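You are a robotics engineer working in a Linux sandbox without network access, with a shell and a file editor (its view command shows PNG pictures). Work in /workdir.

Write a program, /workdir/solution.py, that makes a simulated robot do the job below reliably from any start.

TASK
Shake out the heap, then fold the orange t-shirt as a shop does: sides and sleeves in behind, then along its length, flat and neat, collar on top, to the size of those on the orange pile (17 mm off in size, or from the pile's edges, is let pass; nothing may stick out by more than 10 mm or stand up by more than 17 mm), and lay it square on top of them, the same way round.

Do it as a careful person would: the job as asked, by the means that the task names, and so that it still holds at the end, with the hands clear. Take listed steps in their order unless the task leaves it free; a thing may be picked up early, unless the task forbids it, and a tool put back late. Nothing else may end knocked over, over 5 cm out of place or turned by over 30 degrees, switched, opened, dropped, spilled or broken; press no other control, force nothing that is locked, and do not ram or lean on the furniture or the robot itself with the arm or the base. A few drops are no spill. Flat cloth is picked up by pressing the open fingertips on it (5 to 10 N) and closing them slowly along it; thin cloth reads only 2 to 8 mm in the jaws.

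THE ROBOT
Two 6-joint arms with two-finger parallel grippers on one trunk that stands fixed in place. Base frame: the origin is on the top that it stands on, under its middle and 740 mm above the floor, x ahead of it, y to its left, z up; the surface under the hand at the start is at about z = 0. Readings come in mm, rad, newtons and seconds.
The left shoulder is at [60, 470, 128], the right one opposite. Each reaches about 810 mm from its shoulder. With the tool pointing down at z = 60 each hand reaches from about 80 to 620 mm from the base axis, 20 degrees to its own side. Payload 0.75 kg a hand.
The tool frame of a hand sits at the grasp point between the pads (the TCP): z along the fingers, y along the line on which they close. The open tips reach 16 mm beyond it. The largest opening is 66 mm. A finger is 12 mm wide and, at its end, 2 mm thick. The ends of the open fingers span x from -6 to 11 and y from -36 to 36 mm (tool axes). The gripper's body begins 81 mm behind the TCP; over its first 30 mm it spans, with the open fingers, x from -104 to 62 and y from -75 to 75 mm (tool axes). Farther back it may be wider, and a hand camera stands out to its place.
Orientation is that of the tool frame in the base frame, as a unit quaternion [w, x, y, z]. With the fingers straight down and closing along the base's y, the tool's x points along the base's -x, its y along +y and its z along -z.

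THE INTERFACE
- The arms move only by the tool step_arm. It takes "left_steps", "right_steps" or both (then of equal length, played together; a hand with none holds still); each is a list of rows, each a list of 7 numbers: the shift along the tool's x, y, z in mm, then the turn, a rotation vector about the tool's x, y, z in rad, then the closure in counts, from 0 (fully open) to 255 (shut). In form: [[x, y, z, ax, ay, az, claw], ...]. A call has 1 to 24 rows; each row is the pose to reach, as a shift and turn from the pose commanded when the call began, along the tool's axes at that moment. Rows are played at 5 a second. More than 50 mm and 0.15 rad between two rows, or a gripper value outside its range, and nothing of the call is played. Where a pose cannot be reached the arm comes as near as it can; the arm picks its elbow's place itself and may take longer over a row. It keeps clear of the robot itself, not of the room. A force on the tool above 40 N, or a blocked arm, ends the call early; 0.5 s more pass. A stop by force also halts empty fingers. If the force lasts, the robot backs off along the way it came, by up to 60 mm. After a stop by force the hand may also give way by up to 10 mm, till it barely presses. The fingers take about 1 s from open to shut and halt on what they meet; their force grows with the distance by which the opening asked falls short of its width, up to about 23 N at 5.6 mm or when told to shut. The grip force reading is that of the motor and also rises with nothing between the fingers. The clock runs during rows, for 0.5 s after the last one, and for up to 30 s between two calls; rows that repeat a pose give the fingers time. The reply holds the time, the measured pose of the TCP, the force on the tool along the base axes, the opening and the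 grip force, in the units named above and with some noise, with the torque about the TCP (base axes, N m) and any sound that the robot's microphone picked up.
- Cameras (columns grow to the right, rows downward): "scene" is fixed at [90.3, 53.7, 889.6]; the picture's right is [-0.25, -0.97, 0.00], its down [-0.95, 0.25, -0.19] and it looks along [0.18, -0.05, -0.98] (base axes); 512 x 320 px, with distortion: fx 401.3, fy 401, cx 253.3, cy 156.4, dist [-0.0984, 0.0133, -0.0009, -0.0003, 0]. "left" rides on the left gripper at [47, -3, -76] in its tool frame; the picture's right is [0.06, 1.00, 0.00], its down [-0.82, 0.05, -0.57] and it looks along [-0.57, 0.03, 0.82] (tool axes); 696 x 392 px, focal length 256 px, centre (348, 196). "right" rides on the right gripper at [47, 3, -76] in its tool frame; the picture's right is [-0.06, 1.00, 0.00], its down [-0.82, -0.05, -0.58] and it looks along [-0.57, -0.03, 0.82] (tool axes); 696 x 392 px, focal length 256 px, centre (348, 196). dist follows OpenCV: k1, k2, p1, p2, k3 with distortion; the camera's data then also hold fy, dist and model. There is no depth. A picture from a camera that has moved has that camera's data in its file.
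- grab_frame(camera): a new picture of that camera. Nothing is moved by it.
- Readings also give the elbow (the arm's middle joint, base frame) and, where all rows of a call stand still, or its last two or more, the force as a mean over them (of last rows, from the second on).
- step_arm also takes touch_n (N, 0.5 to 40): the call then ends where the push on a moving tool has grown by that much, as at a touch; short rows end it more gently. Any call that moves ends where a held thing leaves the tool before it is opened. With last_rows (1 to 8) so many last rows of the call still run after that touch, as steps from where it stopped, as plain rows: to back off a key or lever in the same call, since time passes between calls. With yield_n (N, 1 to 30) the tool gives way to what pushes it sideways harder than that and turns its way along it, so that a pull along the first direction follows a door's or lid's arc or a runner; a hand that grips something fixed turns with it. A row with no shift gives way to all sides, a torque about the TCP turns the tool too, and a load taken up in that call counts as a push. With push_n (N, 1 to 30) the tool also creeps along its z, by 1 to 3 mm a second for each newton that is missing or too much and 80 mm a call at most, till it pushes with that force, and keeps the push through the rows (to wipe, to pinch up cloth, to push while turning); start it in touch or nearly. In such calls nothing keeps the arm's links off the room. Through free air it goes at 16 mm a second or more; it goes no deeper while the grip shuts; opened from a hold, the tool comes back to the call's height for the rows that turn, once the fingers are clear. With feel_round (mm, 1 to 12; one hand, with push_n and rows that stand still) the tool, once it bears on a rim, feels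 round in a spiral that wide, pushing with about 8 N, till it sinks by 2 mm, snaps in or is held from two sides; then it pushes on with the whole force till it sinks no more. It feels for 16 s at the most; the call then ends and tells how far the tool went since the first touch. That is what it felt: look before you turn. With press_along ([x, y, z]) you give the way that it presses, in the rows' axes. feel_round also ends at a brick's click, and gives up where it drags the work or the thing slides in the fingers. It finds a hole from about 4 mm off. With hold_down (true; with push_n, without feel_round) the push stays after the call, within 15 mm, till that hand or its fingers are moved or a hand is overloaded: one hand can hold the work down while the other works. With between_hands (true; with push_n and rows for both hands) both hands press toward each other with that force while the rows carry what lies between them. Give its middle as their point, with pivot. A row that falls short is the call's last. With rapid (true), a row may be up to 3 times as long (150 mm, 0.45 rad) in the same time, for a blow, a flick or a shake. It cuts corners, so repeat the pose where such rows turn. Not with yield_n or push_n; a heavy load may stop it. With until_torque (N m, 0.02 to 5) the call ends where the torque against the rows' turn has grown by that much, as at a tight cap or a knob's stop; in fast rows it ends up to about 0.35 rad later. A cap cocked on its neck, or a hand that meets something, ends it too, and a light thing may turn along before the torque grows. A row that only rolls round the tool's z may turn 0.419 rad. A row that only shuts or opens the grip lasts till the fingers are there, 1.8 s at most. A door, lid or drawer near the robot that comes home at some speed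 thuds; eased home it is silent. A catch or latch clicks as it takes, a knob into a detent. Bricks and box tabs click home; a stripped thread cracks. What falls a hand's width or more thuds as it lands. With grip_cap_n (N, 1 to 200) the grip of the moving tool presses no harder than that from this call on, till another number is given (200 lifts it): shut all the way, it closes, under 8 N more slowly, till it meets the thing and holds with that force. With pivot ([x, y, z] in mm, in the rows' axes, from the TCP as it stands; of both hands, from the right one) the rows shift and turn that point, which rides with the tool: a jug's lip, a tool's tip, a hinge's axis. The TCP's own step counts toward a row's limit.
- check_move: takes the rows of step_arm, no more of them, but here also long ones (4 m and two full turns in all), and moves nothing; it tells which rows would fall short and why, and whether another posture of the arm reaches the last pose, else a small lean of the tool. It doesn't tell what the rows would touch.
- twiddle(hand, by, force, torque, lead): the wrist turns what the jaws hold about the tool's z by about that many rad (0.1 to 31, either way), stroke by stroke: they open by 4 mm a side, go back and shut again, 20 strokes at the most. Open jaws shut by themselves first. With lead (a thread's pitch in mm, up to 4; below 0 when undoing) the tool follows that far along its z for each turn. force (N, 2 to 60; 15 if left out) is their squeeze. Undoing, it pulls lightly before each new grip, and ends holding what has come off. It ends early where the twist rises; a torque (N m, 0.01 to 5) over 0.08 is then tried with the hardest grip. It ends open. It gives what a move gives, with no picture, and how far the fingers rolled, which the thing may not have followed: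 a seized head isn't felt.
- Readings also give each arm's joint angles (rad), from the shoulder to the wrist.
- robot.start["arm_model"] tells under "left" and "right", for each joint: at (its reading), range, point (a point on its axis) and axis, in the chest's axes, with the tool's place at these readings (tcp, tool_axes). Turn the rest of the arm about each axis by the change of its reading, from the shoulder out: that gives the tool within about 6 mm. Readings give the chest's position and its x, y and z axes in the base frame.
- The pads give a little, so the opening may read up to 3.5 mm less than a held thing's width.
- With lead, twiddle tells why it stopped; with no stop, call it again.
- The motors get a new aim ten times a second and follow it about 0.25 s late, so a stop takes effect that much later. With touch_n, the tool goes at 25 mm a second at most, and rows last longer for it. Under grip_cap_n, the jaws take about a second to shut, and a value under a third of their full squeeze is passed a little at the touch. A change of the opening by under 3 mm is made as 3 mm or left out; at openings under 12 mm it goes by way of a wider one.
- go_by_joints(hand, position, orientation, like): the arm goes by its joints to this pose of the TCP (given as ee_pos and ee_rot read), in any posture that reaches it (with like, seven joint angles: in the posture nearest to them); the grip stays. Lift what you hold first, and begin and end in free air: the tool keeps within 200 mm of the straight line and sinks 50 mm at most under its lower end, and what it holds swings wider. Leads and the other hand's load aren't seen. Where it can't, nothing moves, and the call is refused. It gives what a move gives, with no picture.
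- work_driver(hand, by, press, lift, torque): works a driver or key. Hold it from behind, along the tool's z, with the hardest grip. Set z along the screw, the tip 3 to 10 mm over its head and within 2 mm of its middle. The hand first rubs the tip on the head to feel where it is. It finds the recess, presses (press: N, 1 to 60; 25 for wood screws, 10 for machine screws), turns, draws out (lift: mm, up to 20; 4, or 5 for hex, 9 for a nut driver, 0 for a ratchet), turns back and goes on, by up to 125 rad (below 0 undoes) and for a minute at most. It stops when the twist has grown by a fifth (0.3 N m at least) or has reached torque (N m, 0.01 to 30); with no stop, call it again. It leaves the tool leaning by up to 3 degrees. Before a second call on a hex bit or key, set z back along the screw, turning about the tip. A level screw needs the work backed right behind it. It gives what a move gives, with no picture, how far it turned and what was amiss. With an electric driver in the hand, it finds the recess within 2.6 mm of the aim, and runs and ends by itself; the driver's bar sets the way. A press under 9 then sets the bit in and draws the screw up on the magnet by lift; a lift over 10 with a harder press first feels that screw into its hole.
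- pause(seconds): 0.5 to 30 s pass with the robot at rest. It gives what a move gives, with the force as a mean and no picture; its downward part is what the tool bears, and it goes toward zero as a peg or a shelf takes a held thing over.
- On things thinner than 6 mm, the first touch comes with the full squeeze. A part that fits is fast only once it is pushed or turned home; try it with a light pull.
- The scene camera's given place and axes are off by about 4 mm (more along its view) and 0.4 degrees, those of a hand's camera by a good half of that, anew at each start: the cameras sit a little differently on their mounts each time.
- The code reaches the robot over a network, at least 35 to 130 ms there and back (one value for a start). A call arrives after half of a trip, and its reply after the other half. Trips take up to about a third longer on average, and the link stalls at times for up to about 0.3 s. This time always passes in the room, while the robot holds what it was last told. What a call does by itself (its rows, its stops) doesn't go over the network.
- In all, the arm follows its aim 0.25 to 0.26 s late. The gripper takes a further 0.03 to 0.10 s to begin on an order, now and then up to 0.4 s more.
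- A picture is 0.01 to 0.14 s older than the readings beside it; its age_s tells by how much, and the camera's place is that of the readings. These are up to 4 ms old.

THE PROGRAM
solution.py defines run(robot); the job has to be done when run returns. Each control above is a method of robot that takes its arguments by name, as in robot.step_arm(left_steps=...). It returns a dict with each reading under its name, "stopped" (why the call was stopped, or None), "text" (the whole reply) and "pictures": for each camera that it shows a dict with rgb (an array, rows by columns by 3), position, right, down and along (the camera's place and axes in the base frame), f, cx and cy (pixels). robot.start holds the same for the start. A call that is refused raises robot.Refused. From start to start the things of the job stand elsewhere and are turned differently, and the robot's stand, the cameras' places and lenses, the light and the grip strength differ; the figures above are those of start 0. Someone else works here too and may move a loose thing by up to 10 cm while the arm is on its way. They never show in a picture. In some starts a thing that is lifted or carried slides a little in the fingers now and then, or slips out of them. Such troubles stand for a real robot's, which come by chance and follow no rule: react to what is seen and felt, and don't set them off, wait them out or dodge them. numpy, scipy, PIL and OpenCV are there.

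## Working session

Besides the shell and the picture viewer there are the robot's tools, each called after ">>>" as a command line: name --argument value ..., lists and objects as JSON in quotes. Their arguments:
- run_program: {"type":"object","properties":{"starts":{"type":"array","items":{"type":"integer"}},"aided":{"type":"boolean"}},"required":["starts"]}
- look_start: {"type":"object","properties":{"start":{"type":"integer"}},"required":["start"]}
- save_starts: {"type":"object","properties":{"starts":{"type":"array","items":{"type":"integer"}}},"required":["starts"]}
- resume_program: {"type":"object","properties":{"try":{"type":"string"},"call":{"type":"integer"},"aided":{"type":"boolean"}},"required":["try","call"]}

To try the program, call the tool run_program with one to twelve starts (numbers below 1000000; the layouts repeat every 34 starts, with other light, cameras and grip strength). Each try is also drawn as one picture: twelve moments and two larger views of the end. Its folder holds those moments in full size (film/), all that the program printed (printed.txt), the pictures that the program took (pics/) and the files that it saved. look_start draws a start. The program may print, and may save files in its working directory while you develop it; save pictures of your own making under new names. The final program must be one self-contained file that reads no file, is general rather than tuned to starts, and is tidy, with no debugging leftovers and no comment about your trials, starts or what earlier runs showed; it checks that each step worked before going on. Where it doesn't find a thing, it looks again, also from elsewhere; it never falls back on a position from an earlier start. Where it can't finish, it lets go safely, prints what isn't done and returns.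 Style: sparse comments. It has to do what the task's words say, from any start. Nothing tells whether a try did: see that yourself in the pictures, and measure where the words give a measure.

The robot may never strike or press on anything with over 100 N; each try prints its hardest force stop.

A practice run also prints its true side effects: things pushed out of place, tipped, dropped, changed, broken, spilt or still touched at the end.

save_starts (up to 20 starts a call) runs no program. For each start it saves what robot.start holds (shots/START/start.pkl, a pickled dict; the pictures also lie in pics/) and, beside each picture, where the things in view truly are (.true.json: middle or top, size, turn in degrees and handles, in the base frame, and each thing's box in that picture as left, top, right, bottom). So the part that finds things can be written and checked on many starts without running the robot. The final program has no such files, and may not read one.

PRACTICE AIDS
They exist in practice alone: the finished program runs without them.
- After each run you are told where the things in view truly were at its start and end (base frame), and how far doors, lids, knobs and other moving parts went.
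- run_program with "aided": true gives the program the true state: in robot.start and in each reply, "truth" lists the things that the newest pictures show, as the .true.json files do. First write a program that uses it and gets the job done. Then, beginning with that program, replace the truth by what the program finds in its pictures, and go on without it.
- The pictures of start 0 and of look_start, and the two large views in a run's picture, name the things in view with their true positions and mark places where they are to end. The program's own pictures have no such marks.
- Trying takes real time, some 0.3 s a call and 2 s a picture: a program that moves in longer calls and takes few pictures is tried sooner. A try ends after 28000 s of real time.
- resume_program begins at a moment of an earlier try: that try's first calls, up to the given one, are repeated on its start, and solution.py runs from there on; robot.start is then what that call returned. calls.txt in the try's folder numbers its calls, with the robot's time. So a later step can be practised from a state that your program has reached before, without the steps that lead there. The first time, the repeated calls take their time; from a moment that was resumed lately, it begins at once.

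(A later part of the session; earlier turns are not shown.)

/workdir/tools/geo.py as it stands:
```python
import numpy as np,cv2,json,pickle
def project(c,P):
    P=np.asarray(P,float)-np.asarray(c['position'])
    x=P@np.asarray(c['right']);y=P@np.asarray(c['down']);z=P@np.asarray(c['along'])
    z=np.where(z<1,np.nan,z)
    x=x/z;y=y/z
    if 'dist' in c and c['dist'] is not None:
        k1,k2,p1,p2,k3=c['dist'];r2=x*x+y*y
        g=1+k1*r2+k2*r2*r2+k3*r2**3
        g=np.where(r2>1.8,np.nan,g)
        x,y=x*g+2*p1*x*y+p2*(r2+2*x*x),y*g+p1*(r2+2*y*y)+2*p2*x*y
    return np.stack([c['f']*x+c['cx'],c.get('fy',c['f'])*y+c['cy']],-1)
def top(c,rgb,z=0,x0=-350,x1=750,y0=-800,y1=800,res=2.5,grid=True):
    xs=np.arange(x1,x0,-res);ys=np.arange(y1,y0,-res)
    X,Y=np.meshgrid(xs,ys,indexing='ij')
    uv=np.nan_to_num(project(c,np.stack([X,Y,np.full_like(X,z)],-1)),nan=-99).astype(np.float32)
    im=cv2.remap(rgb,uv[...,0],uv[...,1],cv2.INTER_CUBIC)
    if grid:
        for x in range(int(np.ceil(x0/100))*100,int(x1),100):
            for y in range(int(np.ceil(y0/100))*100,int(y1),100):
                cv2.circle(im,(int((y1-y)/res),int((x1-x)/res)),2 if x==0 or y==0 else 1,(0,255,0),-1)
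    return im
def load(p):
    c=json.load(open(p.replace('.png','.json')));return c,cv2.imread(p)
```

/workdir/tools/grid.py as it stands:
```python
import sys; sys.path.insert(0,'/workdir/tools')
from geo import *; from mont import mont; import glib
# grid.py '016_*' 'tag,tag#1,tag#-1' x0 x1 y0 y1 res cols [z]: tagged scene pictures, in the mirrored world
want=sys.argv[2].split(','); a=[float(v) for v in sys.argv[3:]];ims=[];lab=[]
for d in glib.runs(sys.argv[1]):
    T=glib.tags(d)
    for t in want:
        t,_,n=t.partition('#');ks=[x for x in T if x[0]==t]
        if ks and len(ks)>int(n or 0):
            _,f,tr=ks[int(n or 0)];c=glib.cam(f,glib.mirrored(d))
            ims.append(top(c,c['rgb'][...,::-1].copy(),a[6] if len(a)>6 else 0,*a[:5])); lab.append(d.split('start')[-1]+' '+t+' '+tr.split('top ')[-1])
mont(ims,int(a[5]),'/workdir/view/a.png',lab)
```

```bash
cd /workdir && cat tools/reach2.py; cat tools/fake3.py; cat tools/score.py; cat tools/ed.py; ls runs | tail -30
```

```text
import sys; sys.path.insert(0,'/workdir/tools')
import glib,numpy as np,math
from fake3 import PILES
S=glib.build()
def pile_of(n):
    T=glib.truth(n);p=[t for t in T if t['name'].startswith('folded') and t['centre'][2]>30]
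    x,y,a=(*p[0]['centre'][:2],p[0]['yaw']+90) if p else PILES[n%34]
    a=math.radians(a)
    return S.Frame((x,-y),-a) if y<0 else S.Frame((x,y),a)
if __name__=='__main__':
  for n in range(34):
    pile=pile_of(n);room=S.Room();room.pile=pile;room.limit=700
    home=S.Frame(pile.at(0,5-233/2),pile.yaw-math.pi/2)
    far=np.sign(home.v[1]);out=[]
    for d in (0,30,60,100,140):
        G=home.moved(.79*d,-far*.61*d);ways={}
        for h in S.HANDS:
            sg=far*S.SIDE[h]
            sk,le,pi=(a.ravel() for a in np.meshgrid((-.3,0,.3),(-.3,0,.3,.6),np.arange(-.6,1.21,.15)))
            R=S.edge_tool(G.yaw+math.pi/2+sk,-sg,le,pi)
            ways[h]=(np.tile(S.xyz(G.at(20,sg*68),68),(len(sk),1)),R,0*sk+.01*abs(pi-.4)+.01*abs(sk)+.01*abs(le-.3))
            P=(sk,le,pi)
        st=room.strain(ways,via=());i,j=np.unravel_index(st.argmin(),st.shape)
        m=[room.margin(h,*ways[h][:2])[k] for h,k in zip(S.HANDS,(i,j))]
        out.append(f"d{d}: {m[0]:.0f},{m[1]:.0f} L{[round(float(p[i]),1) for p in P]} R{[round(float(p[j]),1) for p in P]}")
        if min(m)>5: break
    print(n,pile.origin.round(),round(pile.yaw,2),len(out)-1,out[0] if len(out)==1 else ' | '.join(o.split(' L')[0] for o in out[:-1])+' | '+out[-1])
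# kinematic stand-in with drawn pictures, to catch crashes and unreachable poses before a real try
import sys,pickle,json,numpy as np,os,cv2,types,time,traceback,io,contextlib
sys.path.insert(0,'/workdir/tools')
from scipy.spatial.transform import Rotation as Ro
import build,glib
CAM={'left':([47,-3,-76],[.06,1,0],[-.82,.05,-.57],[-.57,.03,.82]),'right':([47,3,-76],[-.06,1,0],[-.82,-.05,-.58],[-.57,-.03,.82])}
PILES={2:(20,-252,-3),8:(-40,-235,0),23:(-40,-250,0),24:(-96,-222,18),25:(-85,-200,0),26:(33,-202,-6),27:(-70,-235,-5)}
OR=(190,110,55)
class Fake:
    class Refused(Exception):pass
    def __init__(s,n,S):
        s.S=S;s.start=pickle.load(open(f'/workdir/shots/{n}/start.pkl','rb'));T=glib.truth(n)
        s.r=dict(s.start);s.t=0;s.c={};s.path=[];s.cloth=[];s.hook=None;s.cpu=0
        for h in('left','right'):
            w,x,y,z=s.r[h+'_ee_rot'];s.c[h]=(np.array(s.r[h+'_ee_pos']),Ro.from_quat([x,y,z,w]).as_matrix())
        p=[t for t in T if t['name'].startswith('folded') and t['centre'][2]>30]
        x,y,a=(*p[0]['centre'][:2],p[0]['yaw']+90) if p else PILES[n%34]
        s.pile=S.Frame((x,y),np.radians(a))
        s.limit,s.wall=S.find_limit(S.Picture(glib.cam(f'/workdir/shots/{n}/pics/000_scene.png')))
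        K=np.array(T[0]['own_corners'])[2:,:2];c=K.mean(0);d=(K[0]-c)*1.04;e=S.left_of(d)*.75
        s.cloth=[np.array([c+d,c+.5*d+.7*e,c+e,c-.5*d+.7*e,c-d,c-.5*d-.7*e,c-e,c+.5*d-.7*e])];s.lines=[]
    def step_arm(s,left_steps=None,right_steps=None,**o):
        r=dict(s.r);r['text']='';n=0;r['stopped']=None
        json.dumps([left_steps,right_steps,o])
        for h,st in(('left',left_steps),('right',right_steps)):
            if not st:continue
            n=len(st);assert n<=24
            p,R=s.c[h];pp,pR=p,R;k=3 if o.get('rapid') else 1
            for row in st:
                q=p+R@row[:3];Q=R@Ro.from_rotvec(row[3:6]).as_matrix()
                assert np.linalg.norm(q-pp)<=50*k and Ro.from_matrix(pR.T@Q).magnitude()<=.15*k and 0<=row[6]<=255
                pp,pR=q,Q
            floor=50 if s.S.depth_in((q+16*Q[:,2])[:2],s.pile.origin,s.pile.yaw,(229,189))>0 else 0
            if 'push_n' in o:
                way=Q@o.get('press_along',np.array([0,0,1.]));q=q+way*(floor+16*-Q[2,2]-9-q[2])/way[2]
            s.c[h]=(q,Q);w=max(3,66*(1-row[6]/255));low=q[2]+16*Q[2,2]-w/2*abs(Q[2,1])+3-floor
            x,y,z,ww=Ro.from_matrix(Q).as_quat();r[h+'_ee_pos']=np.round(q+[0,0,3-min(low,0)],1).tolist();r[h+'_ee_rot']=[ww,x,y,z];r[h+'_opening']=round(w,1)
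            r[h+'_force']=[0,0,3.5-min(low,0)]
        s.t+=n*.2+.6;r['time']=s.t;r['text']='time';s.r=r;return r
    def grab_frame(s,camera):
        t0=time.process_time()
        if s.hook:s.hook(camera)
        s.t+=.12;c=dict(s.start['pictures'][camera]);S=s.S
        if camera!='scene':
            Q=s.c[camera][1];o,a,b,d=map(np.array,CAM[camera]);c.update(position=np.array(s.r[camera+'_ee_pos'])+Q@o,right=Q@a,down=Q@b,along=Q@d)
        H,W=c['rgb'].shape[:2];uv=np.stack(np.meshgrid(np.arange(W),np.arange(H)),-1).reshape(-1,1,2).astype(float)
        K=np.array([[c['f'],0,c['cx']],[0,c.get('fy',c['f']),c['cy']],[0,0,1]])
        nn=cv2.undistortPoints(uv,K,None if c.get('dist') is None else np.array(c['dist'],float)).reshape(H,W,2)
        D=nn[...,:1]*np.array(c['right'])+nn[...,1:]*np.array(c['down'])+np.array(c['along']);e=np.array(c['position'])
        on=lambda z:(e+D*((z-e[2])/np.minimum(D[...,2],-1e-3))[...,None])[...,:2]
        im=np.zeros((H,W,3),np.uint8);im[:]=(140,138,128);P=on(0)
        im[P[...,0]>s.limit-(6 if s.wall else 0)]=(100,99,92)
        if s.wall: im[P[...,0]>s.limit+6]=(135,133,124)
        im[S.depth_in(on(8),s.pile.origin,s.pile.yaw,S.BOARD)>0]=(60,90,125)
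        m=np.zeros((2000,2000),np.uint8)
        for poly in s.cloth: cv2.fillPoly(m,[np.round(poly+1000).astype(np.int32)],255)
        for l in s.lines: cv2.polylines(m,[np.round(l+1000).astype(np.int32)],False,160,4)
        m=cv2.remap(m,np.clip(on(5)+1000,0,1999).astype(np.float32),None,cv2.INTER_LINEAR)
        im[m>100]=(np.array(OR)*(m[m>100,None]/255)).astype(np.uint8)
        for z in (19,30,41): im[S.depth_in(on(z),s.pile.origin,s.pile.yaw,S.PILE)>0]=OR
        P=on(50);im[(abs(S.norm(P-s.pile.at(0,115))-55)<3)&(S.depth_in(P,s.pile.origin,s.pile.yaw,S.PILE)>0)]=(150,85,42)
        c['rgb']=im;s.cpu+=time.process_time()-t0
        return {'pictures':{camera:c}}
def plot(S,f,n):
    j=S.JOB[0];im=np.full((290,400,3),255,np.uint8)
    px=lambda P:np.round(np.stack([(600-P[...,1])/3,(660-P[...,0])/3],-1)).astype(np.int32)
    def poly(F,P,c,t=1): cv2.polylines(im,[px(F.at(*np.array(P,float).T))],True,c,t,cv2.LINE_AA)
    box=lambda a,b:[(-a,-b),(a,-b),(a,b),(-a,b)]
    for p,r in(((0,0),45),((60,470),90),((60,-470),90),((60,470),65),((60,-470),65)): cv2.circle(im,tuple(map(int,px(np.array(p)))),r//3,(0,0,0),1)
    y=int((660-j.room.limit)/3);cv2.line(im,(0,y),(400,y),(0,0,0),3 if j.room.wall else 1)
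    poly(j.room.pile,box(115,140),(200,100,0));poly(j.room.pile,box(94,114),(0,100,255),2)
    half=np.array([S.HEM,S.ARMPIT,S.CUFF_LOW,S.CUFF,S.SEAM,S.COLLAR,S.NAPE]);whole=np.r_[half,half[::-1]*[1,-1]]
    poly(j.spread_at,whole,(0,170,0));poly(j.folded_at,whole.clip((0,-92),999),(0,0,220))
    if len(S.JOB)>2:
        F,home,run,via,lead=S.JOB[-1];R=[(0,-93),(0,93),(215,93),(215,-93)];poly(F,R,(200,0,200),2)
        Gs=S.spaced(S.route(F,home.moved(run),via,lead));P=[F.origin]+[G.origin for G in Gs]+[home.origin]
        for G in Gs[::-5]: poly(G,R,(220,170,220))
        cv2.polylines(im,[px(np.array(P))],False,(120,0,120),1,cv2.LINE_AA)
    cv2.putText(im,str(n),(5,20),0,.7,(0,0,0),2);cv2.rectangle(im,(0,0),(399,289),(128,128,128));cv2.imwrite('plan.png',im)
def dry(n):
    d=f'/tmp/fk/{n}';os.makedirs(d,exist_ok=True);os.chdir(d)
    for f in('log.txt','data.jsonl'):open(f,'w').close()
    S=types.ModuleType('S');exec(compile(build.source(),'all','exec'),S.__dict__);S.VAR['rounds']=1
    f=Fake(n,S);J=S.Job
    half=np.array([S.HEM,S.ARMPIT,S.CUFF_LOW,S.CUFF,S.SEAM,S.COLLAR,S.NAPE]);whole=np.r_[half,half[::-1]*[1,-1]]
    def draw(job,F,P,lines=()):
        f.cloth=[F.at(*np.array(P,float).T)*job.flip[:2]];f.lines=[F.at(*np.array(l).T)*job.flip[:2] for l in lines]
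    def after(name,fn):
        old=getattr(J,name)
        def new(job,*a):
            r=old(job,*a);fn(job,r);return r
        setattr(J,name,new)
    after('shake_out',lambda j,r:draw(j,j.shaken_at,[(105,54),(-176,154),(-200,280),(230,280),(200,220),(175,250)]))
    after('spread',lambda j,r:draw(j,j.spread_at,whole))
    after('turn_over',lambda j,r:draw(j,j.folded_at,whole.clip((0,-92),999)))
    def strip(j,r):
        draw(j,j.folded_at,whole.clip((0,-92),(999,92)))
        def hook(cam):
            if cam=='scene' and j.holding:
                F=j.folded_at;drag=F.of(j.cmd['left'].tip[:2])[0]-293
                draw(j,S.Frame(F.at(drag,0),F.yaw),whole.clip((0,-92),(250,92)));f.drag=drag;f.hook=None
        f.hook=hook
    after('second_fold',strip)
    def stack(j,F): draw(j,F.moved(-197),whole.clip((197,-92),(999,92)))
    after('third_fold',lambda j,r:stack(j,r.moved(-116)))
    old=J.trailing
    def trailing(j,G,*a):
        stack(j,G.moved(0,0,0.06)); return old(j,G,*a)
    J.trailing=trailing
    after('tow',lambda j,r:stack(j,j.place(233)))
    t=time.process_time();out=io.StringIO()
    try:
        with contextlib.redirect_stdout(out): S.run(f)
    except Exception: out.write(traceback.format_exc()[-700:])
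    try: plot(S,f,n)
    except Exception as e: out.write(repr(e))
    L=open('log.txt').read().split('\n');tg='';res=[]
    for l in L:
        if l.startswith('=='):tg=l[3:].rsplit(' ',1)[0]
        if 'TIGHT' in l and tg and int(l.split()[2])<-3: res.append(tg+':'+l[9:])
    pl=' '.join(l.strip()[6:].replace('cost ','c') for l in L if 'place' in l)
    return f"{n} t={f.t:.0f} cpu={time.process_time()-t-f.cpu:.1f} lim {f.limit:.0f} pile {f.pile.origin.round()} {pl} {[l for l in L if l.startswith(('strip','stack','tow','over','    hidden'))]} strains {[int(l.split()[-1]) for l in L if 'strain' in l]}\n"+''.join('      '+r+'\n' for r in res)+out.getvalue()
if __name__=='__main__':
    from multiprocessing import Pool
    ns=[int(a) for a in sys.argv[1:]] or list(range(34))
    with Pool(min(len(ns),os.cpu_count())) as p:
        for r in p.imap(dry,ns): print(r,end='')
    from mont import mont
    mont([cv2.imread(f'/tmp/fk/{n}/plan.png') for n in ns],6,'/workdir/view/a.png',['']*len(ns))
import sys; sys.path.insert(0,'/workdir/tools')
import glib,numpy as np
def state(d,t=1e9):
    sh=pl=None
    for r in glib.data(d):
        if r['time']>t: break
        for x in r.get('truth') or []:
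            if x['name']=='orange t-shirt': sh=x
            if x['name'].startswith('folded') and x['centre'][2]>30: pl=x
    return sh,pl
def line(sh,pl):
    a=np.radians(pl['yaw']+90);v=np.array([np.cos(a),np.sin(a)]);u=np.array([-v[1],v[0]])
    f=lambda p:[round((np.array(p[:2])-pl['centre'][:2])@u),round((np.array(p[:2])-pl['centre'][:2])@v)]
    C=sorted((f(p) for p in sh['corners']),key=lambda p:(p[1]>0,p[0]))
    return f"corners {C} neck {f(sh['neck'])} hem {[f(p) for p in sh['own_corners'][:2]]} cuffs {[f(p) for p in sh['own_corners'][2:]]} mid {f(sh['centre'])} z {sh['centre'][2]:.0f} top {sh['top_z']:.0f}".replace(', ',',')
if __name__=='__main__':
    for d in glib.runs(sys.argv[1]): print(d.split('/')[-1],line(*state(d)))
def sub(f,a,b,n=1):
    s=open(f).read(); assert s.count(a)>=1,(f,a); open(f,'w').write(s.replace(a,b) if n==0 else s.replace(a,b,n))
def between(f,a,b,new):
    s=open(f).read(); i=s.index(a); j=s.index(b,i); open(f,'w').write(s[:i]+new+s[j:])
016_start58
016_start64
016_start67
016_start68
017_start46
018_start68
020_start102
020_start103
020_start104
020_start105
020_start107
020_start110
020_start113
020_start114
020_start119
020_start123
020_start124
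020_start126
022_start170
022_start171
022_start172
022_start173
022_start174
022_start177
022_start180
022_start182
022_start191
022_start195
022_start198
022_start202
```

```bash
cd /workdir && python3 tools/grid.py '022_start170,022_start172,022_start173,022_start174' 'dropped,flat#0,flat#-1,strip,stack' -20 620 -460 260 1.7 5 && python3 tools/score.py '022_*'
```

```text
022_start170 corners [[-103,-103],[3,-101],[-116,109],[54,130]] neck [-57,125] hem [[2,72],[-105,64]] cuffs [[-15,32],[-50,80]] mid [-37,11] z 65 top 95
022_start171 corners [[266,-178],[513,-262],[649,-36],[334,90]] neck [351,4] hem [[626,-58],[526,-246]] cuffs [[292,-187],[291,-20]] mid [405,-56] z 11 top 49
022_start172 corners [[-75,-70],[19,-92],[-62,144],[98,127]] neck [0,151] hem [[2,89],[-39,79]] cuffs [[-30,50],[27,94]] mid [-6,27] z 70 top 104
022_start173 corners [[-118,-49],[-6,-89],[-82,139],[81,119]] neck [10,131] hem [[33,84],[-66,104]] cuffs [[-19,98],[-3,78]] mid [-23,31] z 68 top 102
022_start174 corners [[-88,-92],[25,-88],[-92,117],[64,135]] neck [-12,128] hem [[15,71],[-54,67]] cuffs [[-28,41],[38,80]] mid [-14,17] z 68 top 103
022_start177 corners [[228,-107],[568,-164],[336,130],[642,26]] neck [372,55] hem [[610,-11],[568,-164]] cuffs [[234,-96],[306,-7]] mid [407,8] z 11 top 46
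022_start180 corners [[-97,-80],[41,-70],[-116,143],[44,125]] neck [-73,140] hem [[-8,54],[-52,53]] cuffs [[-84,94],[-54,74]] mid [-37,21] z 65 top 97
022_start182 corners [[-92,-99],[17,-98],[-116,131],[102,116]] neck [-81,125] hem [[-77,52],[-53,31]] cuffs [[54,130],[-27,46]] mid [-19,15] z 65 top 101
022_start191 corners [[301,285],[401,7],[608,378],[651,119]] neck [390,229] hem [[609,339],[649,140]] cuffs [[412,15],[348,204]] mid [439,214] z 12 top 54
022_start195 corners [[-85,-100],[12,-79],[-116,118],[68,125]] neck [-54,122] hem [[31,119],[-56,85]] cuffs [[-110,-23],[13,68]] mid [-28,19] z 64 top 92
022_start198 corners [[351,-13],[607,-87],[425,245],[710,130]] neck [483,133] hem [[682,92],[620,-72]] cuffs [[359,4],[406,147]] mid [488,110] z 13 top 56
022_start202 corners [[179,-208],[486,-390],[604,-163],[305,54]] neck [205,-67] hem [[493,-369],[575,-191]] cuffs [[281,-22],[222,-260]] mid [359,-153] z 6 top 29
```

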